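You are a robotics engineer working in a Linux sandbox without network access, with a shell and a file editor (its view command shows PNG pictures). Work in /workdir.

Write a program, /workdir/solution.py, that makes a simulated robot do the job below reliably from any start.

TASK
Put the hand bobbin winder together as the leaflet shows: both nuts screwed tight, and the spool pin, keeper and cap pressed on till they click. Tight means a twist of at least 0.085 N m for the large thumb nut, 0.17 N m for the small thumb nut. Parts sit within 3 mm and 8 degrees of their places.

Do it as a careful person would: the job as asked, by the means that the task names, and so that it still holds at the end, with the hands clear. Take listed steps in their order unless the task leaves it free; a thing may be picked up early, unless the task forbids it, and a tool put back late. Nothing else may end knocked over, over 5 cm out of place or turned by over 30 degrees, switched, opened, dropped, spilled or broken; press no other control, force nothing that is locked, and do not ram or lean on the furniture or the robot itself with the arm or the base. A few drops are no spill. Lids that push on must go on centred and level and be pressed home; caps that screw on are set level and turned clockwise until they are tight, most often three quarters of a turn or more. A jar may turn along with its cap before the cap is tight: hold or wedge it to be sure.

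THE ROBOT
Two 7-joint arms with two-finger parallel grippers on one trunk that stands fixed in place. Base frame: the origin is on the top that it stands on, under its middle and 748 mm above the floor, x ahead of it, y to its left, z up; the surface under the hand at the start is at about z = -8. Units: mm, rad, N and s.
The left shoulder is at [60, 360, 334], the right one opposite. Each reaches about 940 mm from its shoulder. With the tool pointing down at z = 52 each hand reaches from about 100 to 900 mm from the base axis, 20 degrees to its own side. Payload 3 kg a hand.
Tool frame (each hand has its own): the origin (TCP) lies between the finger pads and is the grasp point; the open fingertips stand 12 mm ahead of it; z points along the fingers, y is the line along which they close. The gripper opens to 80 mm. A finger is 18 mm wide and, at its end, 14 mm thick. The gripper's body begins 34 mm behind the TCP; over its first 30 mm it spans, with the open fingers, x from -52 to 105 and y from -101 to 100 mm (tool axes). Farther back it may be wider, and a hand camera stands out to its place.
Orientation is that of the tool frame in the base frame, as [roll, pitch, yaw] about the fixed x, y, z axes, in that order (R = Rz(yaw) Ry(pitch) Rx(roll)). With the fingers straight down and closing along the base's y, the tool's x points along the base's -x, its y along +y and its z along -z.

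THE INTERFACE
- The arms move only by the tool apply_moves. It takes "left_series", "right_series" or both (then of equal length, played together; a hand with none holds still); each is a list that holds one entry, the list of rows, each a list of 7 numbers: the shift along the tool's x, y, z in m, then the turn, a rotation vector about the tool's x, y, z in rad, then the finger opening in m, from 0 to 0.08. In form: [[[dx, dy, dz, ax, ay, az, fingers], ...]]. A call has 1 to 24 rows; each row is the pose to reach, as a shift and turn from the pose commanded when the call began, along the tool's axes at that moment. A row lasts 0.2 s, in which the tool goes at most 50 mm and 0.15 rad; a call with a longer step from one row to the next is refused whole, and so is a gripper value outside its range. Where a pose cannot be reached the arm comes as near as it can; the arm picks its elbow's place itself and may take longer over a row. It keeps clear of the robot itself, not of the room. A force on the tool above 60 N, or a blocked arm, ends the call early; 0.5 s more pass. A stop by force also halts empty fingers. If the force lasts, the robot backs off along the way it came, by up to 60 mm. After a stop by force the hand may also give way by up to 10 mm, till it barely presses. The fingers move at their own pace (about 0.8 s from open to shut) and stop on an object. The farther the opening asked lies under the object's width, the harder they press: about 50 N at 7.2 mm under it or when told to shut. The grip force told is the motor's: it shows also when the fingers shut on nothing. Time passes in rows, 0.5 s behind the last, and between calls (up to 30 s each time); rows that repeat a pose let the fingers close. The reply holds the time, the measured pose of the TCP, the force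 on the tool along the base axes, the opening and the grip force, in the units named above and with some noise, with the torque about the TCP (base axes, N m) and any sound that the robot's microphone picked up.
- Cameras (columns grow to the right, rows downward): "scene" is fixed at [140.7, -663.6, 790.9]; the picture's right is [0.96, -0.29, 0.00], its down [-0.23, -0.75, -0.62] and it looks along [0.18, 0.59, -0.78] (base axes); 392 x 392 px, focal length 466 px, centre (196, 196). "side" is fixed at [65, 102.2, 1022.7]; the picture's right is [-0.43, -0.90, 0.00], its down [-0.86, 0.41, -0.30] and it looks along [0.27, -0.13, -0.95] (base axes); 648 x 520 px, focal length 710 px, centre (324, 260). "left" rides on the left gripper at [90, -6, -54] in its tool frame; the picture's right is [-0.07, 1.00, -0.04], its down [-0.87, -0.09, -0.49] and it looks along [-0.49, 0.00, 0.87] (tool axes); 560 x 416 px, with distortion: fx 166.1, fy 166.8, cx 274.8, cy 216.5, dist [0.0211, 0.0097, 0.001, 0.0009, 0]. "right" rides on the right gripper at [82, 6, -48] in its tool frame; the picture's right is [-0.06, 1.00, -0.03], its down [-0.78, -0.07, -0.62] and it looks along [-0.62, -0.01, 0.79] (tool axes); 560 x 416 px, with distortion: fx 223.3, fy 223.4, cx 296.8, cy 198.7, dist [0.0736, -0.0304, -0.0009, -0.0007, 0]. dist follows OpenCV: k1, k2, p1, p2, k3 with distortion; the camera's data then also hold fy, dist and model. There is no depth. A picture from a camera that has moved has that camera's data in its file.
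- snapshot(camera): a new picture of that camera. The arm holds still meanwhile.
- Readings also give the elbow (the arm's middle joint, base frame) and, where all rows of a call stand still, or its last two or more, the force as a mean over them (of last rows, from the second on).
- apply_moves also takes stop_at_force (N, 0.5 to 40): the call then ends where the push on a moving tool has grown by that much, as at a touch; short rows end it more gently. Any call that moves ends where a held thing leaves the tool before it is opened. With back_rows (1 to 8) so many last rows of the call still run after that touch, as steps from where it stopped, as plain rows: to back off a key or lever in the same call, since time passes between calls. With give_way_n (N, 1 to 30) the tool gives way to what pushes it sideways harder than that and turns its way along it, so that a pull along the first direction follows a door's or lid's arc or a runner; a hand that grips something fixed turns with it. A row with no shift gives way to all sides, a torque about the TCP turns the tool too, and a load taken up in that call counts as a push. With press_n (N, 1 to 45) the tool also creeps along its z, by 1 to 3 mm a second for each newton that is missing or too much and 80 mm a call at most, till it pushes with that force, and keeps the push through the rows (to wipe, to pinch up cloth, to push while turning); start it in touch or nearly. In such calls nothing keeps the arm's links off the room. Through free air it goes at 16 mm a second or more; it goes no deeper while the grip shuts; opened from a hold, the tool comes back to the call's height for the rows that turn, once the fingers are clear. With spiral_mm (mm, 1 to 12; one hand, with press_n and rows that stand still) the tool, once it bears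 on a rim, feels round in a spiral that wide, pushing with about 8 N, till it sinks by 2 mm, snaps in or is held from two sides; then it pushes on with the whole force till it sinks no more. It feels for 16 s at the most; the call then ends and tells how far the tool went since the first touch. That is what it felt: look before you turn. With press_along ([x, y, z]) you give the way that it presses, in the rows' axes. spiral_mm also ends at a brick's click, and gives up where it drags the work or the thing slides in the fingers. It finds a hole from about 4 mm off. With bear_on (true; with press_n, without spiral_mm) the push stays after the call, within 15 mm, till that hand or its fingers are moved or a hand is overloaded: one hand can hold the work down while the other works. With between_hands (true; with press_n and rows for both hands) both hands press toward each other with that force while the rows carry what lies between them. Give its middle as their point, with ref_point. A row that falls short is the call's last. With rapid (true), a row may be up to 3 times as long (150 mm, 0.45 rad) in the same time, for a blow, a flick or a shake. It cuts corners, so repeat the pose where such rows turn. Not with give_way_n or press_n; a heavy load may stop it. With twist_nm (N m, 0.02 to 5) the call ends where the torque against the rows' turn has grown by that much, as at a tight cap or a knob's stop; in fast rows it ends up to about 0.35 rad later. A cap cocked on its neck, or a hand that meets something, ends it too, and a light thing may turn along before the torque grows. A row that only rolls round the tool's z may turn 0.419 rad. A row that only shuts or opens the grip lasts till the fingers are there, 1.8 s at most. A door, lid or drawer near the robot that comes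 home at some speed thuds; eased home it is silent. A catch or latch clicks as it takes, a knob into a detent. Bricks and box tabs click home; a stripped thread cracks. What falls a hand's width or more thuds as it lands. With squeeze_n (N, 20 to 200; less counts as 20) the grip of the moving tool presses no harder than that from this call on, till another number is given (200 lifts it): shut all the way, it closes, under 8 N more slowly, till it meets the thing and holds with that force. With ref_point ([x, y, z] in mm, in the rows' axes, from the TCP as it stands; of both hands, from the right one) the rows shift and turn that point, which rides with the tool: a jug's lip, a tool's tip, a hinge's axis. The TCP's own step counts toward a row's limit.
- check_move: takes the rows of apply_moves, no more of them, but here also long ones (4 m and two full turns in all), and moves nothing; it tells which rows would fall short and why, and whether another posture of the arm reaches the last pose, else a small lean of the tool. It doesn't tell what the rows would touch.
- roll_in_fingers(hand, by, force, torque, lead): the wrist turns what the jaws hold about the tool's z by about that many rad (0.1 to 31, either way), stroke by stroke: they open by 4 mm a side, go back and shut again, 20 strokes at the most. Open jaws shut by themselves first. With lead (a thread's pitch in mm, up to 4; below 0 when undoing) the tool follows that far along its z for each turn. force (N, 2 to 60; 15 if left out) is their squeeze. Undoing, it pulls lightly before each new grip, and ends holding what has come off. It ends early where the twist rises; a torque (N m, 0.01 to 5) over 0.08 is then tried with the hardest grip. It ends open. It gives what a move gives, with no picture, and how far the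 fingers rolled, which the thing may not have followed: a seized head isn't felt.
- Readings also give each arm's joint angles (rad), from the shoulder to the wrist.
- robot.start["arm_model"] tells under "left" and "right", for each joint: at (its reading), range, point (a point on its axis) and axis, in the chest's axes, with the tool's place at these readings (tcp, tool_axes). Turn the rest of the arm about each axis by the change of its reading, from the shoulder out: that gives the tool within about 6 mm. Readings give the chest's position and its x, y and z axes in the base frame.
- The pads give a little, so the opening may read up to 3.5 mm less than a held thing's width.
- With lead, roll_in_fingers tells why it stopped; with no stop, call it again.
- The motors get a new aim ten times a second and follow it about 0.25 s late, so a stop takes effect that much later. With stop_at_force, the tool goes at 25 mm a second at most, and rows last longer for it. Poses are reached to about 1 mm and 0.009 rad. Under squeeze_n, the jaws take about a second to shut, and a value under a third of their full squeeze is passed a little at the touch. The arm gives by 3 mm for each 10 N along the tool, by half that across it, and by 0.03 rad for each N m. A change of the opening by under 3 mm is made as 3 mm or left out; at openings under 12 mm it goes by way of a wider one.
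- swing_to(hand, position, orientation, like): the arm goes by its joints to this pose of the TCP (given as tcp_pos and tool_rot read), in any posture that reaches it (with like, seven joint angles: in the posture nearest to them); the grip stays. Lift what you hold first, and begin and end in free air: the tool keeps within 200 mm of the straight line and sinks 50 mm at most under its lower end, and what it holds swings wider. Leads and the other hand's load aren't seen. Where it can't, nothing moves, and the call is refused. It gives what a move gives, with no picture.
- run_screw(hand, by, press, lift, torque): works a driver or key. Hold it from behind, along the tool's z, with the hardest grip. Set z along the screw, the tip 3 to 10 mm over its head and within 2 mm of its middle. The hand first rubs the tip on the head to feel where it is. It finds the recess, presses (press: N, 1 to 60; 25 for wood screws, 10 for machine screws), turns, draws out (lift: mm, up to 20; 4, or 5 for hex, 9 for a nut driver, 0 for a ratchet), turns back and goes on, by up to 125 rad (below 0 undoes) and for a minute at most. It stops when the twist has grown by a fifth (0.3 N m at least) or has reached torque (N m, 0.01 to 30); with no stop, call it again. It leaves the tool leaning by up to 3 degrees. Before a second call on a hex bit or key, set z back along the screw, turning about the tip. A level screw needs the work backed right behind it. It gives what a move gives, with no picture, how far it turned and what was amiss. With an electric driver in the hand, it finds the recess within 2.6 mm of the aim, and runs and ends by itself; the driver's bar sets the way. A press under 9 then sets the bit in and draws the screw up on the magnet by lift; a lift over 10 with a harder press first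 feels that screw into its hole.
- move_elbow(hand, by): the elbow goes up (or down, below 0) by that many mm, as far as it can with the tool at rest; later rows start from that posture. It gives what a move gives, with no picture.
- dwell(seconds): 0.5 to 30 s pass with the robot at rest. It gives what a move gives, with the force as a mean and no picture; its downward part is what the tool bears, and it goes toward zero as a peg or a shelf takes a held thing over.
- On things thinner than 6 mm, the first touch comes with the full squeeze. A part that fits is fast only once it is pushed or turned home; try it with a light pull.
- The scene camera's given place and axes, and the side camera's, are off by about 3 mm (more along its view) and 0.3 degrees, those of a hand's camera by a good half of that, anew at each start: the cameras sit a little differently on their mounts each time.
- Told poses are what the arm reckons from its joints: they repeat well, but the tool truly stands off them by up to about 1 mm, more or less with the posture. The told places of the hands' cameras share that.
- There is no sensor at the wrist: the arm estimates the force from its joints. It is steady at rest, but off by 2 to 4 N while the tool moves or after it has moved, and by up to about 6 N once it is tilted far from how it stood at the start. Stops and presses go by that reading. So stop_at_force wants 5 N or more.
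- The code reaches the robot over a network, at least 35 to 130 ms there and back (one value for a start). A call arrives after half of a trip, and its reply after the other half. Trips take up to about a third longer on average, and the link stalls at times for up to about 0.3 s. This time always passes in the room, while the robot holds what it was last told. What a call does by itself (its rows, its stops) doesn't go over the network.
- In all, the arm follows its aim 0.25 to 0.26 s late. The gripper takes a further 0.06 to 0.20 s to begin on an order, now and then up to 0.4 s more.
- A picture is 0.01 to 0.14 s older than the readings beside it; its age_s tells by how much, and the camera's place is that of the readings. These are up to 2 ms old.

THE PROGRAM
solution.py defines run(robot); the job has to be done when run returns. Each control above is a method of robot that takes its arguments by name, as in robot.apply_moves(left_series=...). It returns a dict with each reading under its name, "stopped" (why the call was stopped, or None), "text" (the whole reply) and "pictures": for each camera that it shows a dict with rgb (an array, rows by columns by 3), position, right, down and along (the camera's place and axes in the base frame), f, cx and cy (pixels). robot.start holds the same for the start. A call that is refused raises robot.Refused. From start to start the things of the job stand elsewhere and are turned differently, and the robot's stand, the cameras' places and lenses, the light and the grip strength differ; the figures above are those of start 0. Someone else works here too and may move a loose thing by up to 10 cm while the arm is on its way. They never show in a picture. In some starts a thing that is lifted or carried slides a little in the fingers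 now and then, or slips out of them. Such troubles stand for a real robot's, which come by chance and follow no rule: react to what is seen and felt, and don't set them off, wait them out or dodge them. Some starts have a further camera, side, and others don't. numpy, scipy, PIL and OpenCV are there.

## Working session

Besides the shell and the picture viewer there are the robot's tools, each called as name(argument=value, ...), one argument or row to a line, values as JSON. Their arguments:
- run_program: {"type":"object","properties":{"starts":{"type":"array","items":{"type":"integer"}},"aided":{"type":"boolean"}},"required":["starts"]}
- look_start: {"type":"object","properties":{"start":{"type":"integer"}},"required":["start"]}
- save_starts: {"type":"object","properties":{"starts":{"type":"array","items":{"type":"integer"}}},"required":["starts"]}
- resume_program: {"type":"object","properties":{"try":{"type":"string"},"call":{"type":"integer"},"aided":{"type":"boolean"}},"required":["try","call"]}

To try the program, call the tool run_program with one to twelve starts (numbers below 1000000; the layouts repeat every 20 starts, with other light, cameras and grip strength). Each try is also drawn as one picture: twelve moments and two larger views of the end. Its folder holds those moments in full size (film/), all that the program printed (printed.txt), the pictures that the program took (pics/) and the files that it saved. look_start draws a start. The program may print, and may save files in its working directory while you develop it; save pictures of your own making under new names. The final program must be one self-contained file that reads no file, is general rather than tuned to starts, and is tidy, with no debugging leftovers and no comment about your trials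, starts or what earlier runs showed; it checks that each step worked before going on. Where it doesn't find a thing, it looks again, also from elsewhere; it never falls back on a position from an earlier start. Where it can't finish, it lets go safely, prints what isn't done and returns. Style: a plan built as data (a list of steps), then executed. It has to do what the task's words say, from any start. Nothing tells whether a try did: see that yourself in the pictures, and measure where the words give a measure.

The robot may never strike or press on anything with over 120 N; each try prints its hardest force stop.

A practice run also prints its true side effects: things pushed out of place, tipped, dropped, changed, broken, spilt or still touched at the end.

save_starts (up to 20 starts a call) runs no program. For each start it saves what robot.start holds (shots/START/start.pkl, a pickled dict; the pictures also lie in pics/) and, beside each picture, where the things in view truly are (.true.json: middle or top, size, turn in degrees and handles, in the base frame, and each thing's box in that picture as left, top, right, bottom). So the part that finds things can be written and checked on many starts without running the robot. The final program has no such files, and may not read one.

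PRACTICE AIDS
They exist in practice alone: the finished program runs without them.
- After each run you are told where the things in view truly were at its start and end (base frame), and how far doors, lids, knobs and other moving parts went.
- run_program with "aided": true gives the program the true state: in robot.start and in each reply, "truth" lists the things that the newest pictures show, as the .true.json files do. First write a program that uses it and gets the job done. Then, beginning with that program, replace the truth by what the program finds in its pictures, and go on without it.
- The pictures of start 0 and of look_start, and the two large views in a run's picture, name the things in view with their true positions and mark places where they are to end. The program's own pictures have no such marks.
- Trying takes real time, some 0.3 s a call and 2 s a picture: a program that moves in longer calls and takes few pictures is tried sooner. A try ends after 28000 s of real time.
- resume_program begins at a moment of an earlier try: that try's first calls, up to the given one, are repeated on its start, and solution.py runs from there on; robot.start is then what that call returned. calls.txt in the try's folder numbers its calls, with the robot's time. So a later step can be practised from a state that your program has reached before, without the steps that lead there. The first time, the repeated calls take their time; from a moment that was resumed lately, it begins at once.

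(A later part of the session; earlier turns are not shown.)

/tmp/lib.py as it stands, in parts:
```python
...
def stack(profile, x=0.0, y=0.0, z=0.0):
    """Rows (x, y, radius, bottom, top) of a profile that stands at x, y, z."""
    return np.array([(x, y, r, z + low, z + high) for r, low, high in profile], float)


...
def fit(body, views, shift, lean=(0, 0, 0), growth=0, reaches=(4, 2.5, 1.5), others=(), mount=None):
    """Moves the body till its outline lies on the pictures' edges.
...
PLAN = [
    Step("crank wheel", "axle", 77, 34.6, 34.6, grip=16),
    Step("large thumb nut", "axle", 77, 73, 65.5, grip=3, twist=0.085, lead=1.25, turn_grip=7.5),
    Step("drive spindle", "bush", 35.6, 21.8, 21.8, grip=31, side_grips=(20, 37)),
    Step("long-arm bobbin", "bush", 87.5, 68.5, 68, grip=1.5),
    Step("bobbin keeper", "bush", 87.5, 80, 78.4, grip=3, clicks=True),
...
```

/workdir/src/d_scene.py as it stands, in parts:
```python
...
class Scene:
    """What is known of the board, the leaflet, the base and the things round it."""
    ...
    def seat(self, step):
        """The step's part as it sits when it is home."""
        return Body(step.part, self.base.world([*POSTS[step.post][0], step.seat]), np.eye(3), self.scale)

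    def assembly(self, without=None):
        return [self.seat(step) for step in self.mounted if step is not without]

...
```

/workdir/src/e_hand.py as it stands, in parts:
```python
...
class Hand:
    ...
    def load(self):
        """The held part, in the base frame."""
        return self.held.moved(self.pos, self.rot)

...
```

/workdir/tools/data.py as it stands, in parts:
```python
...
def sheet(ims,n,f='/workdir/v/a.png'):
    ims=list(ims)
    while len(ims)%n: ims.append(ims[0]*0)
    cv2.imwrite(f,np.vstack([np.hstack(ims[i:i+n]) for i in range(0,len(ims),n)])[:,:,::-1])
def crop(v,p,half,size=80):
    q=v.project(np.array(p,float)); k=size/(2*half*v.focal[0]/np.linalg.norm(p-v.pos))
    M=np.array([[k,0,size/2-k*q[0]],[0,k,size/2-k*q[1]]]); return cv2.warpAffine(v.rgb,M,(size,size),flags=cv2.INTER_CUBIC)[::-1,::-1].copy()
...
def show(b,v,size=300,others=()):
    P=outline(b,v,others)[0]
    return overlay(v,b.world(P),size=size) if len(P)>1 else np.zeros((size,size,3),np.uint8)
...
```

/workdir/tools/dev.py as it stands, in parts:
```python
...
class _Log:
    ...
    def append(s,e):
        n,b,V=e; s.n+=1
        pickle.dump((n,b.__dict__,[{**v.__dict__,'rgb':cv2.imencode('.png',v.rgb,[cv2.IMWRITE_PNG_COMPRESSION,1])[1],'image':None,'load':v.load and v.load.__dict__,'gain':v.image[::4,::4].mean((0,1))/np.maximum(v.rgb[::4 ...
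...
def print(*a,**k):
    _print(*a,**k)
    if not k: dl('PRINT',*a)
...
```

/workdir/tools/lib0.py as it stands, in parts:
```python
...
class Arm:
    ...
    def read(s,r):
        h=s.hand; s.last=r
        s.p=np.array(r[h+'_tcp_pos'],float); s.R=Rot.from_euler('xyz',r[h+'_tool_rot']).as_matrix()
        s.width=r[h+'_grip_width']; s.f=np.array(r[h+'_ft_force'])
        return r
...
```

run_program(
  starts=[72,73,74,75,76,77,88,89],
  aided=true,
)

```text
start 72: the program ran to its end; ended at 1253 s after 624 calls; force stops 0; side effects: none; picture: runs/029_start72/film.png
truly, at the start (base frame, mm): crank wheel middle [421.0, -139.0, 25.0], turned 30.0 degrees; drive spindle middle [425.0, 4.0, 39.0], turned -76.0 degrees; long-arm bobbin middle [314.0, 409.0, 13.0], turned -33.0 degrees; tension disc middle [304.0, 300.0, 21.0], turned 108.0 degrees; tension disc middle [299.0, 366.0, 21.0], turned 79.0 degrees; tension spring middle [238.0, 203.0, 15.0], turned -115.0 degrees; large spool middle [447.0, 96.0, 37.0], turned 58.0 degrees; large thumb nut middle [344.0, -294.0, 14.0], turned -42.0 degrees; bobbin keeper middle [477.0, -242.0, 14.0], turned 54.0 degrees; small thumb nut middle [409.0, -249.0, 14.0], turned 120.0 degrees; spool pin middle [448.0, 309.0, 14.0], turned -58.0 degrees; spool cap middle [318.0, -153.0, 15.0], turned 54.0 degrees; bobbin winder leaflet middle [598.0, 74.0, 130.0], turned -85.0 degrees; project board middle [324.0, 51.0, 12.0], turned -85.0 degrees; winder base middle [291.0, 49.0, 44.0], turned -85.0 degrees
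truly, at the end (base frame, mm): crank wheel middle [299.0, 2.0, 59.0], turned 73.0 degrees; drive spindle middle [266.0, 59.0, 60.0], turned -103.0 degrees; long-arm bobbin middle [267.0, 59.0, 77.0], turned -134.0 degrees; tension disc middle [253.0, 124.0, 43.0], turned -115.0 degrees; tension disc middle [253.0, 123.0, 48.0], turned 163.0 degrees; tension spring middle [253.0, 123.0, 58.0], turned -154.0 degrees; large spool middle [317.0, 134.0, 80.0], turned -7.0 degrees; large thumb nut middle [299.0, 2.0, 77.0], turned -47.0 degrees; bobbin keeper middle [266.0, 59.0, 90.0], turned 102.0 degrees; small thumb nut middle [253.0, 123.0, 72.0], turned 1.0 degrees; spool pin middle [317.0, 133.0, 76.0], turned 34.0 degrees; spool cap middle [317.0, 133.0, 118.0], turned 77.0 degrees; laundry tub middle [597.0, -834.0, 34.0], turned -81.0 degrees
The winder is put together.
confirmed 12 real 1891 cpu 65 mem 257

start 73: the program ran to its end; ended at 1258 s after 619 calls; force stops 0; side effects: none; picture: runs/029_start73/film.png
truly, at the start (base frame, mm): crank wheel middle [487.0, -124.0, 22.0], turned 0.0 degrees; drive spindle middle [443.0, 152.0, 36.0], turned -2.0 degrees; long-arm bobbin middle [480.0, 369.0, 10.0], turned -72.0 degrees; tension disc middle [380.0, 318.0, 19.0], turned -84.0 degrees; tension disc middle [377.0, 385.0, 19.0], turned -84.0 degrees; tension spring middle [456.0, 453.0, 12.0], turned 100.0 degrees; large spool middle [500.0, 184.0, 34.0], turned -43.0 degrees; large thumb nut middle [316.0, -298.0, 11.0], turned 24.0 degrees; bobbin keeper middle [414.0, -283.0, 12.0], turned -9.0 degrees; small thumb nut middle [494.0, -314.0, 11.0], turned 162.0 degrees; spool pin middle [425.0, 433.0, 17.0], turned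 -22.0 degrees; spool cap middle [500.0, -272.0, 13.0], turned -68.0 degrees; bobbin winder leaflet middle [666.0, 76.0, 128.0], turned -88.0 degrees; winder base middle [358.0, 68.0, 42.0], turned -87.0 degrees; project board middle [391.0, 69.0, 9.0], turned -87.0 degrees
truly, at the end (base frame, mm): crank wheel middle [364.0, 22.0, 56.0], turned 83.0 degrees; drive spindle middle [333.0, 80.0, 57.0], turned 96.0 degrees; long-arm bobbin middle [334.0, 80.0, 74.0], turned -61.0 degrees; tension disc middle [322.0, 143.0, 45.0], turned -116.0 degrees; tension disc middle [323.0, 143.0, 41.0], turned -81.0 degrees; tension spring middle [322.0, 143.0, 55.0], turned 138.0 degrees; large spool middle [387.0, 152.0, 77.0], turned -77.0 degrees; large thumb nut middle [364.0, 21.0, 74.0], turned -88.0 degrees; bobbin keeper middle [333.0, 80.0, 87.0], turned 37.0 degrees; small thumb nut middle [322.0, 144.0, 70.0], turned -139.0 degrees; spool pin middle [387.0, 152.0, 73.0], turned 118.0 degrees; spool cap middle [387.0, 152.0, 116.0], turned -22.0 degrees; laundry tub middle [631.0, -826.0, 28.0], turned -83.0 degrees
The winder is put together.
confirmed 12 real 1915 cpu 60 mem 257

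start 74: the program ran to its end; ended at 1604 s after 786 calls; force stops 0; side effects: none; picture: runs/029_start74/film.png
truly, at the start (base frame, mm): crank wheel middle [424.0, -263.0, 24.0], turned 18.0 degrees; drive spindle middle [466.0, -30.0, 38.0], turned -174.0 degrees; long-arm bobbin middle [370.0, -472.0, 11.0], turned 11.0 degrees; tension disc middle [341.0, 179.0, 20.0], turned -73.0 degrees; tension disc middle [335.0, 246.0, 20.0], turned -87.0 degrees; tension spring middle [241.0, 226.0, 14.0], turned 27.0 degrees; large spool middle [487.0, 35.0, 36.0], turned -49.0 degrees; large thumb nut middle [310.0, -293.0, 13.0], turned -28.0 degrees; bobbin keeper middle [490.0, -415.0, 13.0], turned 5.0 degrees; small thumb nut middle [250.0, 285.0, 13.0], turned 173.0 degrees; spool pin middle [567.0, 349.0, 9.0], turned 84.0 degrees; spool cap middle [340.0, -393.0, 14.0], turned 49.0 degrees; bobbin winder leaflet middle [636.0, -57.0, 129.0], turned -85.0 degrees; project board middle [363.0, -71.0, 10.0], turned -85.0 degrees; winder base middle [329.0, -74.0, 43.0], turned -85.0 degrees
truly, at the end (base frame, mm): crank wheel middle [337.0, -122.0, 58.0], turned -159.0 degrees; drive spindle middle [304.0, -65.0, 59.0], turned -151.0 degrees; long-arm bobbin middle [304.0, -65.0, 76.0], turned 104.0 degrees; tension disc middle [290.0, -1.0, 42.0], turned -64.0 degrees; tension disc middle [291.0, -1.0, 47.0], turned -19.0 degrees; tension spring middle [290.0, -1.0, 57.0], turned 10.0 degrees; large spool middle [356.0, 10.0, 79.0], turned 9.0 degrees; large thumb nut middle [337.0, -122.0, 76.0], turned -11.0 degrees; bobbin keeper middle [304.0, -65.0, 89.0], turned 74.0 degrees; small thumb nut middle [290.0, 0.0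, 71.0], turned -79.0 degrees; spool pin middle [356.0, 10.0, 75.0], turned 133.0 degrees; spool cap middle [356.0, 10.0, 118.0], turned 107.0 degrees; door lever middle [701.0, 843.0, 277.0], turned to -0.0 degrees (shut 0.0, open 40.0)
truly, parts that move: door lever turns from 0 (shut) to 40 (open) degrees: -0 at the start, -0 to -0 on the way, -0 at the end
tension spring: it is not seen at its place
large spool: it slipped out of the fingers
The winder is put together.
confirmed 12 real 2292 cpu 73 mem 260

start 75: the program ran to its end; ended at 1275 s after 647 calls; force stops 0; side effects: none; picture: runs/029_start75/film.png
truly, at the start (base frame, mm): crank wheel middle [392.0, -269.0, 19.0], turned -161.0 degrees; drive spindle middle [445.0, -103.0, 32.0], turned 2.0 degrees; long-arm bobbin middle [249.0, -319.0, 6.0], turned -135.0 degrees; tension disc middle [349.0, 196.0, 15.0], turned -105.0 degrees; tension disc middle [355.0, 262.0, 15.0], turned 94.0 degrees; tension spring middle [297.0, -388.0, 9.0], turned 91.0 degrees; large spool middle [458.0, 26.0, 30.0], turned 22.0 degrees; large thumb nut middle [236.0, -387.0, 8.0], turned -128.0 degrees; bobbin keeper middle [343.0, 308.0, 8.0], turned -173.0 degrees; small thumb nut middle [526.0, 177.0, -1.0], turned 175.0 degrees; spool pin middle [426.0, 241.0, 13.0], turned 34.0 degrees; spool cap middle [427.0, -409.0, 9.0], turned -16.0 degrees; bobbin winder leaflet middle [599.0, -73.0, 125.0], turned -95.0 degrees
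truly, at the end (base frame, mm): crank wheel middle [291.0, -89.0, 52.0], turned 47.0 degrees; drive spindle middle [269.0, -28.0, 53.0], turned 83.0 degrees; long-arm bobbin middle [270.0, -29.0, 69.0], turned -76.0 degrees; tension disc middle [267.0, 36.0, 37.0], turned -101.0 degrees; tension disc middle [268.0, 36.0, 41.0], turned 147.0 degrees; tension spring middle [268.0, 36.0, 51.0], turned 106.0 degrees; large spool middle [332.0, 35.0, 73.0], turned -34.0 degrees; large thumb nut middle [290.0, -89.0, 70.0], turned -111.0 degrees; bobbin keeper middle [269.0, -28.0, 82.0], turned -172.0 degrees; small thumb nut middle [268.0, 36.0, 65.0], turned 92.0 degrees; spool pin middle [332.0, 34.0, 69.0], turned 116.0 degrees; spool cap middle [332.0, 34.0, 110.0], turned 47.0 degrees
large thumb nut: the hand strayed while turning it
The winder is put together.
confirmed 12 real 2027 cpu 64 mem 257

start 76: the program ran to its end; ended at 1590 s after 750 calls; force stops 0; side effects: none; picture: runs/029_start76/film.png
truly, at the start (base frame, mm): crank wheel middle [452.0, -194.0, 19.0], turned -46.0 degrees; drive spindle middle [485.0, -44.0, 33.0], turned 142.0 degrees; long-arm bobbin middle [287.0, 272.0, 6.0], turned 84.0 degrees; tension disc middle [343.0, 274.0, 15.0], turned 100.0 degrees; tension disc middle [337.0, 342.0, 15.0], turned 85.0 degrees; tension spring middle [453.0, -348.0, 9.0], turned 101.0 degrees; large spool middle [456.0, 126.0, 31.0], turned -160.0 degrees; large thumb nut middle [309.0, -210.0, 8.0], turned -58.0 degrees; bobbin keeper middle [403.0, 426.0, 8.0], turned -62.0 degrees; small thumb nut middle [312.0, -336.0, 8.0], turned 79.0 degrees; spool pin middle [487.0, 360.0, 9.0], turned 42.0 degrees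; spool cap middle [513.0, -312.0, 9.0], turned 129.0 degrees; bobbin winder leaflet middle [638.0, 45.0, 124.0], turned -85.0 degrees; project board middle [364.0, 22.0, 5.0], turned -85.0 degrees; winder base middle [330.0, 19.0, 39.0], turned -85.0 degrees
truly, at the end (base frame, mm): crank wheel middle [337.0, -28.0, 53.0], turned 8.0 degrees; drive spindle middle [304.0, 30.0, 54.0], turned -151.0 degrees; long-arm bobbin middle [305.0, 30.0, 71.0], turned 60.0 degrees; tension disc middle [290.0, 95.0, 37.0], turned 169.0 degrees; tension disc middle [291.0, 95.0, 42.0], turned 19.0 degrees; tension spring middle [291.0, 95.0, 52.0], turned 161.0 degrees; large spool middle [356.0, 105.0, 75.0], turned -136.0 degrees; large thumb nut middle [337.0, -28.0, 72.0], turned -88.0 degrees; bobbin keeper middle [304.0, 30.0, 84.0], turned -107.0 degrees; small thumb nut middle [290.0, 95.0, 67.0], turned -65.0 degrees; spool pin middle [356.0, 105.0, 70.0], turned 87.0 degrees; spool cap middle [356.0, 105.0, 114.0], turned -180.0 degrees
tension disc: it does not go down on its post
tension disc: it slipped out of the fingers
The winder is put together.
confirmed 12 real 2472 cpu 66 mem 256

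start 77: the program ran to its end; ended at 1192 s after 599 calls; force stops 0; side effects: none; picture: runs/029_start77/film.png
truly, at the start (base frame, mm): crank wheel middle [391.0, -175.0, 18.0], turned 102.0 degrees; drive spindle middle [497.0, 75.0, 32.0], turned 160.0 degrees; long-arm bobbin middle [475.0, 340.0, 5.0], turned -87.0 degrees; tension disc middle [373.0, 293.0, 14.0], turned -80.0 degrees; tension disc middle [379.0, 360.0, 14.0], turned -84.0 degrees; tension spring middle [464.0, 437.0, 8.0], turned -65.0 degrees; large spool middle [452.0, 119.0, 30.0], turned -67.0 degrees; large thumb nut middle [400.0, -338.0, 7.0], turned 144.0 degrees; bobbin keeper middle [238.0, -236.0, 7.0], turned -75.0 degrees; small thumb nut middle [237.0, -293.0, 7.0], turned -49.0 degrees; spool pin middle [344.0, 447.0, 8.0], turned 128.0 degrees; spool cap middle [310.0, -205.0, 8.0], turned 91.0 degrees; bobbin winder leaflet middle [622.0, 3.0, 123.0], turned -95.0 degrees; project board middle [352.0, 46.0, 4.0], turned -95.0 degrees; winder base middle [319.0, 48.0, 37.0], turned -95.0 degrees
truly, at the end (base frame, mm): crank wheel middle [318.0, 1.0, 51.0], turned 130.0 degrees; drive spindle middle [296.0, 63.0, 53.0], turned 117.0 degrees; long-arm bobbin middle [296.0, 64.0, 69.0], turned -103.0 degrees; tension disc middle [294.0, 129.0, 41.0], turned -124.0 degrees; tension disc middle [293.0, 128.0, 36.0], turned -128.0 degrees; tension spring middle [293.0, 129.0, 51.0], turned -122.0 degrees; large spool middle [359.0, 128.0, 73.0], turned -85.0 degrees; large thumb nut middle [318.0, 2.0, 70.0], turned 155.0 degrees; bobbin keeper middle [296.0, 63.0, 82.0], turned -38.0 degrees; small thumb nut middle [293.0, 129.0, 65.0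], turned -72.0 degrees; spool pin middle [358.0, 128.0, 68.0], turned 89.0 degrees; spool cap middle [359.0, 128.0, 111.0], turned 120.0 degrees; laundry tub middle [474.0, -873.0, 25.0], turned -91.0 degrees
The winder is put together.
confirmed 12 real 1931 cpu 57 mem 257

start 88: the program ran to its end; ended at 1286 s after 652 calls; force stops 0; side effects: none; picture: runs/029_start88/film.png
truly, at the start (base frame, mm): crank wheel middle [446.0, -227.0, 20.0], turned 21.0 degrees; drive spindle middle [413.0, -36.0, 34.0], turned -62.0 degrees; long-arm bobbin middle [421.0, -364.0, 7.0], turned 26.0 degrees; tension disc middle [321.0, 256.0, 16.0], turned -95.0 degrees; tension disc middle [314.0, 324.0, 16.0], turned -98.0 degrees; tension spring middle [261.0, 361.0, 10.0], turned -101.0 degrees; large spool middle [444.0, 201.0, 32.0], turned 71.0 degrees; large thumb nut middle [322.0, -376.0, 9.0], turned -20.0 degrees; bobbin keeper middle [362.0, -346.0, 9.0], turned 38.0 degrees; small thumb nut middle [268.0, 263.0, 9.0], turned -140.0 degrees; spool pin middle [461.0, 365.0, 9.0], turned 139.0 degrees; spool cap middle [309.0, -157.0, 10.0], turned -57.0 degrees; bobbin winder leaflet middle [620.0, 30.0, 125.0], turned -84.0 degrees; project board middle [347.0, 2.0, 6.0], turned -84.0 degrees; winder base middle [313.0, -2.0, 40.0], turned -84.0 degrees
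truly, at the end (base frame, mm): crank wheel middle [321.0, -50.0, 54.0], turned 106.0 degrees; drive spindle middle [287.0, 8.0, 56.0], turned -2.0 degrees; long-arm bobbin middle [287.0, 8.0, 73.0], turned 97.0 degrees; tension disc middle [271.0, 72.0, 44.0], turned 105.0 degrees; tension disc middle [271.0, 72.0, 39.0], turned 91.0 degrees; tension spring middle [271.0, 72.0, 54.0], turned -43.0 degrees; large spool middle [338.0, 85.0, 77.0], turned 26.0 degrees; large thumb nut middle [321.0, -51.0, 73.0], turned 162.0 degrees; bobbin keeper middle [287.0, 8.0, 86.0], turned 81.0 degrees; small thumb nut middle [271.0, 73.0, 69.0], turned -126.0 degrees; spool pin middle [337.0, 84.0, 72.0], turned 96.0 degrees; spool cap middle [337.0, 84.0, 116.0], turned -42.0 degrees; door lever middle [673.0, 921.0, 273.0], turned to -0.0 degrees (shut 0.0, open 40.0)
truly, parts that move: door lever turns from 0 (shut) to 40 (open) degrees: -0 at the start, -0 to -0 on the way, -0 at the end
The winder is put together.
confirmed 12 real 1949 cpu 63 mem 259

start 89: the program ran to its end; ended at 1255 s after 653 calls; force stops 0; side effects: none; picture: runs/029_start89/film.png
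truly, at the start (base frame, mm): crank wheel middle [462.0, -222.0, 21.0], turned -121.0 degrees; drive spindle middle [319.0, 61.0, 35.0], turned 25.0 degrees; long-arm bobbin middle [505.0, -318.0, 8.0], turned -136.0 degrees; tension disc middle [318.0, 167.0, 17.0], turned -65.0 degrees; tension disc middle [312.0, 235.0, 17.0], turned -100.0 degrees; tension spring middle [460.0, -402.0, 11.0], turned 27.0 degrees; large spool middle [471.0, 84.0, 33.0], turned -130.0 degrees; large thumb nut middle [373.0, -417.0, 10.0], turned -98.0 degrees; bobbin keeper middle [396.0, 223.0, 10.0], turned 91.0 degrees; small thumb nut middle [278.0, 208.0, 10.0], turned 150.0 degrees; spool pin middle [240.0, 260.0, 15.0], turned 43.0 degrees; spool cap middle [505.0, -396.0, 11.0], turned 135.0 degrees; bobbin winder leaflet middle [616.0, -56.0, 126.0], turned -84.0 degrees; project board middle [342.0, -83.0, 7.0], turned -84.0 degrees; winder base middle [309.0, -86.0, 40.0], turned -84.0 degrees
truly, at the end (base frame, mm): crank wheel middle [317.0, -132.0, 55.0], turned 102.0 degrees; drive spindle middle [284.0, -75.0, 56.0], turned 40.0 degrees; long-arm bobbin middle [284.0, -76.0, 73.0], turned -71.0 degrees; tension disc middle [270.0, -11.0, 39.0], turned -31.0 degrees; tension disc middle [270.0, -10.0, 44.0], turned -74.0 degrees; tension spring middle [270.0, -10.0, 54.0], turned 92.0 degrees; large spool middle [334.0, -1.0, 76.0], turned 154.0 degrees; large thumb nut middle [317.0, -133.0, 73.0], turned -71.0 degrees; bobbin keeper middle [284.0, -75.0, 86.0], turned 85.0 degrees; small thumb nut middle [269.0, -11.0, 68.0], turned 126.0 degrees; spool pin middle [334.0, 0.0, 72.0], turned -83.0 degrees; spool cap middle [334.0, 0.0, 115.0], turned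 -167.0 degrees; door lever middle [673.0, 834.0, 274.0], turned to -0.0 degrees (shut 0.0, open 40.0)
truly, parts that move: door lever turns from 0 (shut) to 40 (open) degrees: -0 at the start, -0 to -0 on the way, -0 at the end
The winder is put together.
confirmed 12 real 2083 cpu 72 mem 259
```

```bash
cd /workdir; cp -r src old/src_029; ./dv 029_start74 "STEP tension spring" | sed '/STEP small/q' | grep -v swing_to | cut -c1-170; echo; ./dv 029_start74 "STEP large spool" | sed '/STEP spool cap/q' | grep -v swing_to | cut -c1-190; echo;  ./dv 029_start75 "STEP large thumb" | sed '/PRINT/q' | tail -5 | cut -c1-170
```

```text
 738 #371 STEP tension spring
 763 #385 follow 40 tension spring [240.62 226.21 13.73] [0.65 -0.07 -0.43] ax [0. 0. 1.] q 0.90 TRUE-est [-0.3 -0.1 0.7] tilt 0
 763 #385 stance right [241.06 226.53 21.88] [2.06 -0.15 0. ] cost 3.2
 777 #392 right {'squeeze_n': 20} [241.4,226.6,21.9] F [0.3,2.3,0.3] M 0.17 w 13.9 
 777 #392 held [-2.03 0. 16. ] tilt -0.148
 784 #399 fit 41 locate_base base d [1.07 0.04 -0.25] w [0. 0. 0.66] q 0.90 s 0.9629
 784 #399 sight_load 42 [0. 0. 0.]
 803 #407 right [290.0,-0.8,65.1] F [0.2,3.3,1.7] M 0.17 w 13.9 stopped by force
 803 #407 lowered [-79.87 -33.87 44.5 ] rest 44.6 [1.79 -0.14 -0. ]
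 810 #414 fit 43 locate_base base d [-0.15 -0.07 0.05] w [0. 0. -0.06] q 0.89 s 0.9631
 810 #414 fit 44 <genexpr> tension spring d [0.05 1.13 -0.78] w [0. 0. 0.] q 0.34 TRUE-est [-0. -1.2 1.1] tilt 0
 810 #414 PRINT tension spring: it is not seen at its place
 837 #429 fit 45 locate_base base d [-0.91 -0.03 0.04] w [0. 0. -0.54] q 0.90 s 0.9639
 837 #429 fit 46 <genexpr> tension spring d [0.33 -0.43 -1.63] w [0. 0. 0.] q 0.37 TRUE-est [0.2 0.1 1.9] tilt 0
 860 #441 fit 47 locate_base base d [1.27 0.06 -0.34] w [0. 0. 0.56] q 0.91 s 0.9651
 860 #441 fit 48 <genexpr> tension spring d [-0.03 -0.67 2.06] w [0. 0. 0.] q 0.67 TRUE-est [-0.2 0.4 -1.5] tilt 0
 865 #447 fit 49 locate_base base d [-0.25 -0.04 0.51] w [0. 0. -0.02] q 0.92 s 0.9633
 865 #447 fit 50 <genexpr> tension spring d [0.66 0.88 0.92] w [0. 0. 0.] q 0.44 TRUE-est [-0.7 -1. -0.8] tilt 0
 865 #447 STEP small thumb nut

1278 #589 STEP large spool
1301 #602 follow 63 large spool [486.28 34.13 35.85] [0.6 0.4 0.16] ax [0. 0. 1.] q 0.64 TRUE-est [0.1 0.5 -0. ] tilt 0
1301 #602 stance left [486.88 34.53 51.87] [-0.44 0. 0. ] cost 1.4
1316 #610 left {'squeeze_n': 200.0} [487.0,34.6,52.0] F [-1.0,1.9,2.5] M 0.19 w 38.6 
1316 #610 held [0.08 -0. 45.89] tilt -0.000
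1319 #612 left [486.7,34.7,160.2] F [0.7,0.6,1.1] M 0.09 w 0.0 stopped in row 3 (left hand): the held thing left the tool
1322 #614 PRINT large spool: it slipped out of the fingers
1347 #629 fit 64 locate_base base d [-1.18 0.49 0.17] w [0. 0. -0.61] q 0.97 s 0.9652
1347 #629 fit 65 <genexpr> large spool d [0.56 -1.6 -5.24] w [0. 0. 0.] q 0.28 TRUE-est [126.7 26.8 -38.5] tilt 0
1347 #629 fit 66 <genexpr> large spool d [0.17 -1.55 -1.51] w [0. 0. 0.] q 0.33 TRUE-est [127.1 26.7 -45.2] tilt 0
1367 #639 fit 67 locate_base base d [1.26 -0.41 0.09] w [0. 0. 0.34] q 0.97 s 0.9658
1367 #639 fit 68 <genexpr> large spool d [-0.11 1.57 -5.28] w [0. 0. 0.] q 0.28 TRUE-est [126.4 23.9 -38.6] tilt 0
1367 #639 fit 69 <genexpr> large spool d [-0.14 1.24 -4.6 ] w [0. 0. 0.] q 0.29 TRUE-est [126.5 24.2 -42.3] tilt 0
1424 #678 stock 70 2 of 2 [('pool cap',340,-394,15),('ge spool',481,34,36)]
1438 #688 follow 71 large spool [481.08 33.92 36.4 ] GONE
1447 #696 follow 72 large spool [481.08 33.92 36.4 ] [-50.94 -25.17 -0.25] ax [0. 0. 1.] q 0.86 TRUE-est [-0.1 0.3 -0.2] tilt 0
1474 #711 follow 73 large spool [430.14 8.75 36.15] [-1.77 -0.47 -0.31] ax [0. 0. 1.] q 0.78 TRUE-est [1.6 0.7 0.2] tilt 0
1474 #711 stance left [428.38 8.28 51.7 ] [-2.75 0. 0. ] cost 1.5
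1489 #719 left {'squeeze_n': 200.0} [428.2,8.4,52.0] F [0.1,0.6,2.4] M 0.12 w 38.2 
1489 #719 held [-0.11 0. 46.06] tilt -0.005
1498 #726 fit 74 locate_base base d [-1.16 0.71 0.19] w [0. 0. -0.31] q 0.97 s 0.9640
1498 #726 sight_load 75 [0. 0. 0.]
1498 #726 fit 76 aim_at_post spool pin d [-0.05 -0.38 0.24] w [0.32 0.29 0. ] q 0.87 TRUE-est [0.3 0.4 -0.7] tilt 0
1523 #735 left [355.0,8.9,95.2] F [0.8,0.0,2.8] M 0.14 w 38.1 stopped by force
1523 #735 lowered [-83.88 34.41 44.22] rest 45.7 [-1.65 -0. 0. ]
1530 #742 fit 77 locate_base base d [-0.3 -0.39 -0.58] w [0. 0. -0.07] q 0.94 s 0.9643
1530 #742 fit 78 <genexpr> large spool d [0.6 -0.49 -0.02] w [0. 0. 0.] q 0.68 TRUE-est [0.9 0.9 -0.4] tilt 0
1530 #742 STEP spool cap

 266 #140 roll_in_fingers left [289.3,-89.8,80.3] F [-0.8,0.8,1.8] M -0.05 w 41.5 fingers rolled: 3.002 | strokes: 2
 278 #142 roll_in_fingers left [289.4,-90.1,80.9] F [-1.0,0.9,1.9] M -0.07 w 41.5 fingers rolled: 3.002 | strokes: 2
 289 #144 roll_in_fingers left [289.6,-90.1,80.9] F [-2.2,1.1,1.5] M -0.02 w 41.7 fingers rolled: 3.002 | strokes: 2
 301 #146 roll_in_fingers left [288.2,-89.8,80.6] F [-1.3,0.9,1.3] M -0.05 w 41.7 fingers rolled: 3.002 | strokes: 2
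 301 #146 PRINT large thumb nut: the hand strayed while turning it
```

```bash
cd /workdir && ./dv 029_start76 "STEP tension disc" | sed '/STEP tension spring/q' | grep -v swing_to | cut -c1-190
```

```text
 669 #316 STEP tension disc
 677 #323 follow 35 tension disc [337.73 341.91 14.63] [-0.11 -0.19 -0.21] ax [0. 0. 1.] q 0.86 TRUE-est [-0.6 0.3 0.6] tilt 0
 677 #323 stance left [338.66 340.93 25.31] [-0.65 -0.45 0. ] cost 4.4
 692 #331 left {'squeeze_n': 200.0} [338.8,340.9,25.1] F [0.0,-0.9,1.9] M -0.3 w 31.2 
 692 #331 held [-4.38 -0. 12.38] tilt -0.449
 702 #334 left [260.9,165.5,135.6] F [-0.1,-0.5,0.4] M -0.07 w 31.2 left hand out of reach,approached as far as the arm can: row 20 (row 20: joint 2,4 at its end (1 is at the shoulder); shor
 715 #338 left [238.5,111.4,143.3] F [-1.5,1.0,0.6] M -0.22 w 31.0 left hand out of reach,approached as far as the arm can: row 18 (row 18: joint 4 at its end (1 is at the shoulder); short b
 715 #338 off aim left [6.44 -0.73 7. ] [238.5 111.4 143.3] [-3.44 -0.45 0. ] [0.13 -1.14 1.65 3.03 1.56 0.71 -3.07]
 716 #339 off aim left [5.54 -0.63 7.39] [237.6 111.5 116.5] [-3.44 -0.45 0. ] [0.05 -1.11 1.79 3. 1.7 0.66 -3.13]
 722 #341 INHAND true-kin (tool) [-1.2 -0.2 2.4] tilt 3 kin 0
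 723 #343 INHAND true-kin (tool) [-1.5 0.2 1.7] tilt 3 kin 0
 723 #343 fit 36 locate_base base d [-0.14 -0.02 -0.97] w [0. 0. 0.04] q 0.91 s 0.9778
 723 #343 sight_load 37 [-0.66 0. 1.39]
 737 #348 left [289.3,94.2,50.7] F [-0.5,-0.6,2.9] M -0.07 w 31.0 stopped by force
 737 #349 INHAND true-kin (tool) [-0.8 -0. 0.2] tilt 3 kin 0
 737 #349 sight_load 38 [0. 0. 0.]
 739 #350 left {'press_n': 12} [289.1,94.5,50.6] F [0.4,-2.0,14.2] M -0.03 w 31.0 
 741 #351 left {'press_n': 12} [288.9,94.8,50.6] F [1.1,0.7,14.5] M 0.0 w 31.0 
 746 #355 INHAND true-kin (tool) [-0.6 -0.2 0.8] tilt 3 kin 0
 748 #357 INHAND true-kin (tool) [-0.6 0.1 0.1] tilt 3 kin 0
 748 #357 fit 39 locate_base base d [-0.09 0. 0.42] w [0. 0. 0.12] q 0.94 s 0.9772
 748 #357 sight_load 40 [0. 0. 0.]
 760 #361 left [289.2,94.2,50.5] F [-1.0,-0.7,-1.5] M -0.12 w 31.0 stopped by force
 760 #362 INHAND true-kin (tool) [-0.4 0.9 0.1] tilt 3 kin 0
 760 #362 sight_load 41 [0. 0. 0.]
 762 #363 left {'press_n': 12} [289.2,94.4,50.4] F [-0.4,-1.7,10.9] M -0.11 w 31.0 
 764 #364 left {'press_n': 12} [289.1,94.6,50.4] F [-0.3,-1.8,10.7] M -0.11 w 31.0 
 769 #368 INHAND true-kin (tool) [0.2 0.6 0.3] tilt 3 kin 0
 770 #370 INHAND true-kin (tool) [-0.9 0.2 0.9] tilt 3 kin 0
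 770 #370 fit 42 locate_base base d [0. 0.08 0.06] w [0. 0. -0.03] q 0.93 s 0.9765
 770 #370 sight_load 43 [0. 0. 0.]
 792 #379 left [289.2,94.2,50.6] F [-1.5,0.5,0.0] M -0.11 w 31.0 stopped by force
 792 #380 INHAND true-kin (tool) [-0.5 0.9 0.2] tilt 3 kin 0
 792 #380 sight_load 44 [0. 0. 0.]
 794 #381 left {'press_n': 12} [289.1,94.6,50.6] F [-1.0,-1.1,11.4] M -0.21 w 31.0 
 796 #382 left {'press_n': 12} [289.1,94.7,50.6] F [-0.9,-0.6,11.7] M -0.21 w 31.0 
 800 #384 PRINT tension disc: it does not go down on its post
 813 #389 left [316.1,-194.3,16.6] F [-1.6,-0.6,1.5] M -0.23 w 31.0 stopped by force
 823 #393 off aim left [-0.2 2.1 -5. ] [359.8 622.1 285. ] [0.3 0. 0. ] [-0.12 -0.47 -0.59 2.6 -0.31 0.97 -0.17]
 842 #404 follow 45 tension disc [343.5 273.77 14.6 ] [-0.67 0.33 0.13] ax [0. 0. 1.] q 0.82 TRUE-est [0.2 -0.1 0.3] tilt 0
 842 #404 stance left [343.22 274.29 24.11] [-2.68 0.15 0. ] cost 3.2
 855 #411 left {'squeeze_n': 200.0} [343.2,274.4,24.2] F [-0.1,0.5,2.2] M -0.08 w 31.2 
 855 #411 held [1.34 0. 11.78] tilt 0.153
 865 #419 fit 46 locate_base base d [0.14 0.33 1.43] w [0. 0. -0.04] q 0.84 s 0.9730
 865 #419 sight_load 47 [0. 0. 0.]
 886 #428 left [290.4,94.3,46.5] F [-2.2,-1.2,1.9] M -0.02 w 31.2 stopped by force
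 886 #428 lowered [-79.65 -34.12 34.8 ] rest 34.8 [-1.44 0.15 -0. ]
 894 #435 fit 48 locate_base base d [0.17 -0.3 -0.54] w [0. 0. -0.04] q 0.87 s 0.9743
 894 #435 fit 49 <genexpr> tension disc d [-0.63 -1.49 -0.95] w [0. 0. 0.] q 0.78 TRUE-est [-0.2 1.5 1.4] tilt 0
 894 #435 STEP tension disc
 902 #442 follow 50 tension disc [316.63 -192.87 4.39] [0.38 -0.3 -1.33] ax [-0. -0.01 1. ] q 0.85 TRUE-est [-1. 0.2 -0.1] tilt 0
 902 #442 stance left [317.02 -193.15 14.6 ] [-2.52 0. 0. ] cost 2.5
 911 #447 left {'squeeze_n': 200.0} [316.8,-192.9,14.6] F [-0.2,-0.3,1.5] M -0.03 w 30.7 
 911 #447 held [0.01 0. 13.91] tilt 0.005
 919 #454 fit 51 locate_base base d [-0.06 -0.13 0.15] w [0. 0. 0.03] q 0.86 s 0.9736
 919 #454 sight_load 52 [0. 0. 0.]
 929 #459 left [290.9,93.9,92.3] F [-0.4,0.3,1.2] M -0.13 w 0.0 stopped in row 3 (left hand): the held thing left the tool
 932 #461 PRINT tension disc: it slipped out of the fingers
 959 #476 fit 53 locate_base base d [0.3 0.32 -0.71] w [0. 0. 0.01] q 0.91 s 0.9747
 959 #476 fit 54 <genexpr> tension disc d [-0.23 -0.71 2.39] w [0. 0. 0.] q 0.82 TRUE-est [0.2 0.5 -1.2] tilt 0
 959 #476 fit 55 <genexpr> tension disc d [-0.3 -0.79 -0.17] w [0. 0. 0.] q 0.81 TRUE-est [0.3 0.6 -1.6] tilt 0
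 965 #482 fit 56 locate_base base d [0.29 -0.09 -0.52] w [0. 0. 0.] q 0.93 s 0.9771
 965 #482 fit 57 <genexpr> tension disc d [-0.52 -0.85 2.28] w [0. 0. 0.] q 0.72 TRUE-est [0.3 0.5 -0.6] tilt 0
 965 #482 STEP tension spring
```

```bash
cd /workdir && ./py <<'E'
import re,collections
S=collections.defaultdict(list); Z=collections.defaultdict(list); LW=collections.defaultdict(list)
for f in sorted(glob.glob('runs/02[49]*/dev.txt')+glob.glob('runs/015*/dev.txt')):
    L=open(f).read().split('\n'); k=-1
    for a,b in zip(L,L[1:]):
        if 'STEP' in a: k+=1
        m=re.search(r'lowered \[(.*?)\] rest',a)
        if m: LW[k].append(float(m.group(1).split()[2])-PLAN[k].rest)
        m=re.search(r'<genexpr> (.*) d \[(.*?)\].* q (\S+)',a)
        if m and ('STEP' in b or 'together' in b): S[k].append(float(m.group(3))); Z[k].append(np.array(m.group(2).split(),float))
for k in S: z=np.array(Z[k]); print(PLAN[k].part,len(S[k]),'q',np.percentile(S[k],[0,10,50]),'z',np.percentile(z[:,2],[0,50,100]),'xy',np.hypot(*z.T[:2]).max().round(1),'lowered',np.percentile(LW[k],[0,50,100]))
L=load('029_start74')
ims=[]
for i in (44,46,48,50):
    n,b,V=L[i]; ims+=[show(b,v,160) for v in V]+[crop(v,b.middle,22,160) for v in V]
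sheet(ims,8)
E
```

```text
crank wheel 30 q [0.65 0.72 0.81] z [-0.46  0.36  0.94] xy 0.6 lowered [-0.27  0.54  1.38]
large thumb nut 30 q [0.68 0.71 0.79] z [0.08 0.8  1.77] xy 0.8 lowered [-1.57  0.16  2.1 ]
drive spindle 29 q [0.65 0.77 0.85] z [-0.3   0.22  0.83] xy 0.7 lowered [-1.01 -0.04  0.71]
long-arm bobbin 29 q [0.7  0.76 0.84] z [-0.36  0.28  1.23] xy 1.1 lowered [-0.76 -0.34  0.88]
bobbin keeper 29 q [0.76 0.83 0.91] z [-0.26  0.45  1.08] xy 0.9 lowered [-1.48 -0.15  0.58]
tension disc 28 q [0.56 0.59 0.72] z [-1.71 -0.09  1.17] xy 1.7 lowered [-0.37  0.49  1.82]
tension disc 27 q [0.52 0.55 0.69] z [-1.34 -0.03  2.28] xy 1.7 lowered [0.07 1.27 1.84]
tension spring 25 q [0.43 0.45 0.56] z [-2.09 -0.28  2.13] xy 1.6 lowered [-6.88  0.38  1.6 ]
small thumb nut 22 q [0.77 0.79 0.83] z [-0.03  0.57  1.2 ] xy 0.7 lowered [-1.16  0.51  1.56]
spool pin 18 q [0.7  0.74 0.81] z [-0.49  0.44  1.85] xy 0.5 lowered [-3.82  0.5   3.86]
large spool 16 q [0.57 0.66 0.74] z [-0.42  0.03  0.73] xy 1.1 lowered [-1.48 -0.45  0.7 ]
spool cap 13 q [0.74 0.78 0.85] z [-0.61  0.11  0.94] xy 1.1 lowered [-1.99 -0.8   0.26]
```

View /workdir/v/a.png

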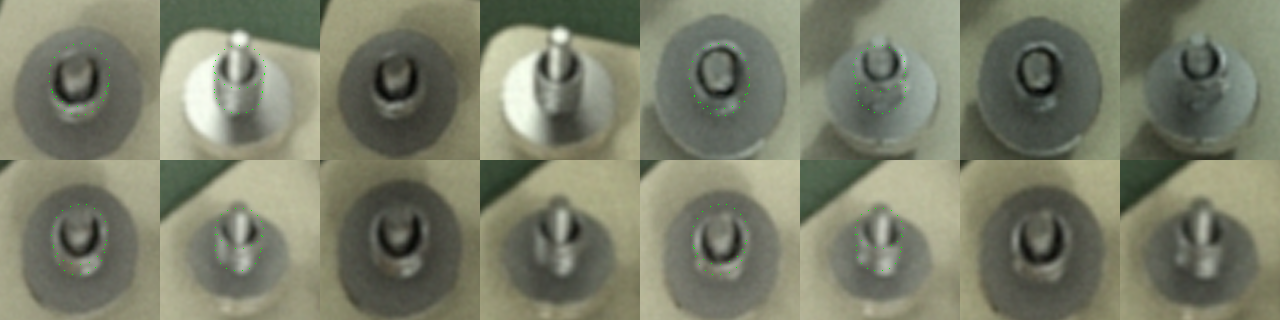

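```bash
cd /workdir && grep -H "rest 44.6" runs/0{15,24,29}*/dev.txt | awk '{gsub(/\]/,""); if ($6+0<42 && $6+0>0 || $7+0<42 && $7+0>0) print}' | cut -c1-120; ./py <<'E'
import re,collections
R=collections.defaultdict(list)
PR={'old':[(7.2,1.5,15.6)],'r5':[(7.2,1.5,15.6),(5.0,15.6,15.6)],'r5.6':[(7.2,1.5,15.6),(5.6,15.6,15.6)],'top':[(7.4,9,15.6),(5.3,15.6,15.6)]}
for f in sorted(glob.glob('runs/029*/dev.txt')+glob.glob('runs/024_start5[35789]/dev.txt')):
    T=open(f).read().split('\n'); k=-1; idx={}
    for a,b in zip(T,T[1:]):
        if 'STEP' in a: k+=1
        m=re.search(r'fit (\d+) <genexpr>',a)
        if m and ('STEP' in b or 'together' in b): idx[k]=int(m.group(1))
        m=re.search(r'follow (\d+) tension spring',a)
        if m: lo=int(m.group(1))
    L=load(f[:-8]); sc=Scene.__new__(Scene)
    for k in range(1,len(idx)):
        for tag,j in(('in',k),('out',k-1)):
            i=idx[j]; V=L[i][2]
            while 'locate_base' not in L.E[i][0]: i-=1
            sc.base=L[i][1]; sc.scale=sc.base.scale; sc.mounted=PLAN[:k]; seat=sc.seat(PLAN[k])
            for p in PR if k==7 else ['']:
                if p: seat.rows=stack(PR[p])
                b,q=fit(seat,V,(.7,.7,2),reaches=(5,3,1.5),others=sc.assembly()); R[k,p,tag].append(q*(tag=='in' or abs(b.pos[2]-seat.pos[2])<3))
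    n,b,V=L[lo]
    for p in PR: b.rows=stack(PR[p]); R[7,p,'loose'].append(fit(b,V,(3,3,.6))[1])
for k in R: print(k,np.percentile(R[k],[0,15,50,85,100]))
E
```

```text
runs/015_start44/dev.txt: 711 #366   lowered [-80.53 -34.18  38.88 rest 44.6 [ 1.66 -0.13  0.  
runs/024_start53/dev.txt:1139 #568   lowered [-79.85 -33.47  37.72 rest 44.6 [-1.46  0.    0.  
(1, '', 'in') [0.71 0.73 0.77 0.82 0.87]
(1, '', 'out') [0.2  0.25 0.29 0.36 0.43]
(2, '', 'in') [0.67 0.81 0.85 0.89 0.93]
(2, '', 'out') [0.   0.   0.18 0.23 0.23]
(3, '', 'in') [0.7  0.79 0.85 0.89 0.9 ]
(3, '', 'out') [0.19 0.26 0.3  0.33 0.38]
(4, '', 'in') [0.77 0.88 0.93 0.94 0.95]
(4, '', 'out') [0.14 0.19 0.22 0.26 0.27]
(5, '', 'in') [0.6  0.67 0.76 0.8  0.83]
(5, '', 'out') [0.08 0.09 0.12 0.24 0.3 ]
(6, '', 'in') [0.57 0.62 0.72 0.77 0.79]
(6, '', 'out') [0. 0. 0. 0. 0.]
(7, 'old', 'in') [0.44 0.5  0.61 0.72 0.72]
(7, 'r5', 'in') [0.41 0.52 0.61 0.65 0.68]
(7, 'r5.6', 'in') [0.62 0.63 0.72 0.76 0.81]
(7, 'top', 'in') [0.49 0.54 0.62 0.65 0.78]
(7, 'old', 'out') [0.   0.12 0.22 0.24 0.29]
(7, 'r5', 'out') [0.13 0.17 0.23 0.33 0.38]
(7, 'r5.6', 'out') [0.   0.17 0.22 0.29 0.33]
(7, 'top', 'out') [0.16 0.18 0.25 0.29 0.4 ]
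(8, '', 'in') [0.78 0.81 0.84 0.86 0.88]
(8, '', 'out') [0.   0.17 0.23 0.29 0.35]
(9, '', 'in') [0.7  0.75 0.81 0.84 0.92]
(9, '', 'out') [0.   0.07 0.09 0.14 0.2 ]
(10, '', 'in') [0.58 0.68 0.75 0.8  0.83]
(10, '', 'out') [0.   0.   0.   0.27 0.34]
(7, 'old', 'loose') [0.65 0.75 0.8  0.88 0.9 ]
(7, 'r5', 'loose') [0.64 0.71 0.75 0.86 0.88]
(7, 'r5.6', 'loose') [0.66 0.79 0.81 0.86 0.92]
(7, 'top', 'loose') [0.6  0.66 0.73 0.85 0.86]
(11, '', 'in') [0.74 0.8  0.85 0.89 0.93]
(11, '', 'out') [0.   0.05 0.14 0.17 0.19]
```

```bash
cd /workdir && ./dv 024_start53 "STEP tension spring" | sed '/STEP small/q' | grep -v swing_to | cut -c1-170; grep -H "sight_load" runs/0{15,24,29}*/dev.txt | grep -v "\[0. 0. 0.\]" | cut -c1-120
```

```text
1092 #539 STEP tension spring
1103 #549 follow 65 tension spring [456.53 453.87 11.95] [-0.84 -0.78 -0.21] ax [0. 0. 1.] q 0.76 TRUE-est [0.3 -0.1 0.3] tilt 0
1103 #549 stance left [455.68 453.09 19.14] [-2.15 0. 0. ] cost 2.1
1113 #554 left {'squeeze_n': 20} [455.5,453.3,18.7] F [1.4,-0.7,0.5] M -0.12 w 13.8 
1113 #554 held [-0.04 0. 14.43] tilt 0.002
1124 #562 fit 66 locate_base base d [0.08 -0.36 -0.25] w [0. 0. 0.15] q 0.89 s 0.9553
1124 #562 sight_load 67 [-0.01 -0.03 7.36]
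1139 #568 lowered [-79.85 -33.47 37.72] rest 44.6 [-1.46 0. 0. ]
1160 #575 fit 68 locate_base base d [0.01 0.31 0.1 ] w [0. 0. -0.12] q 0.90 s 0.9541
1160 #575 fit 69 <genexpr> tension spring d [0.52 -0.05 0.37] w [0. 0. 0.] q 0.74 TRUE-est [-0.4 0.1 0.2] tilt 0
1160 #575 STEP small thumb nut
runs/015_start47/dev.txt: 136 #83   sight_load 5 [0.   0.01 6.41]
runs/024_start53/dev.txt:1124 #562   sight_load 67 [-0.01 -0.03  7.36]
runs/024_start58/dev.txt: 499 #219   sight_load 20 [0.   0.01 1.93]
runs/024_start68/dev.txt: 830 #400   sight_load 43 [ 0.34 -0.01  2.27]
runs/024_start69/dev.txt: 419 #179   sight_load 15 [ 0.   -0.    1.95]
runs/029_start74/dev.txt: 909 #476   sight_load 54 [-0.02  0.    2.05]
runs/029_start76/dev.txt: 723 #343   sight_load 37 [-0.66  0.    1.39]
runs/029_start76/dev.txt:1084 #549   sight_load 65 [0.01 0.01 3.74]
```

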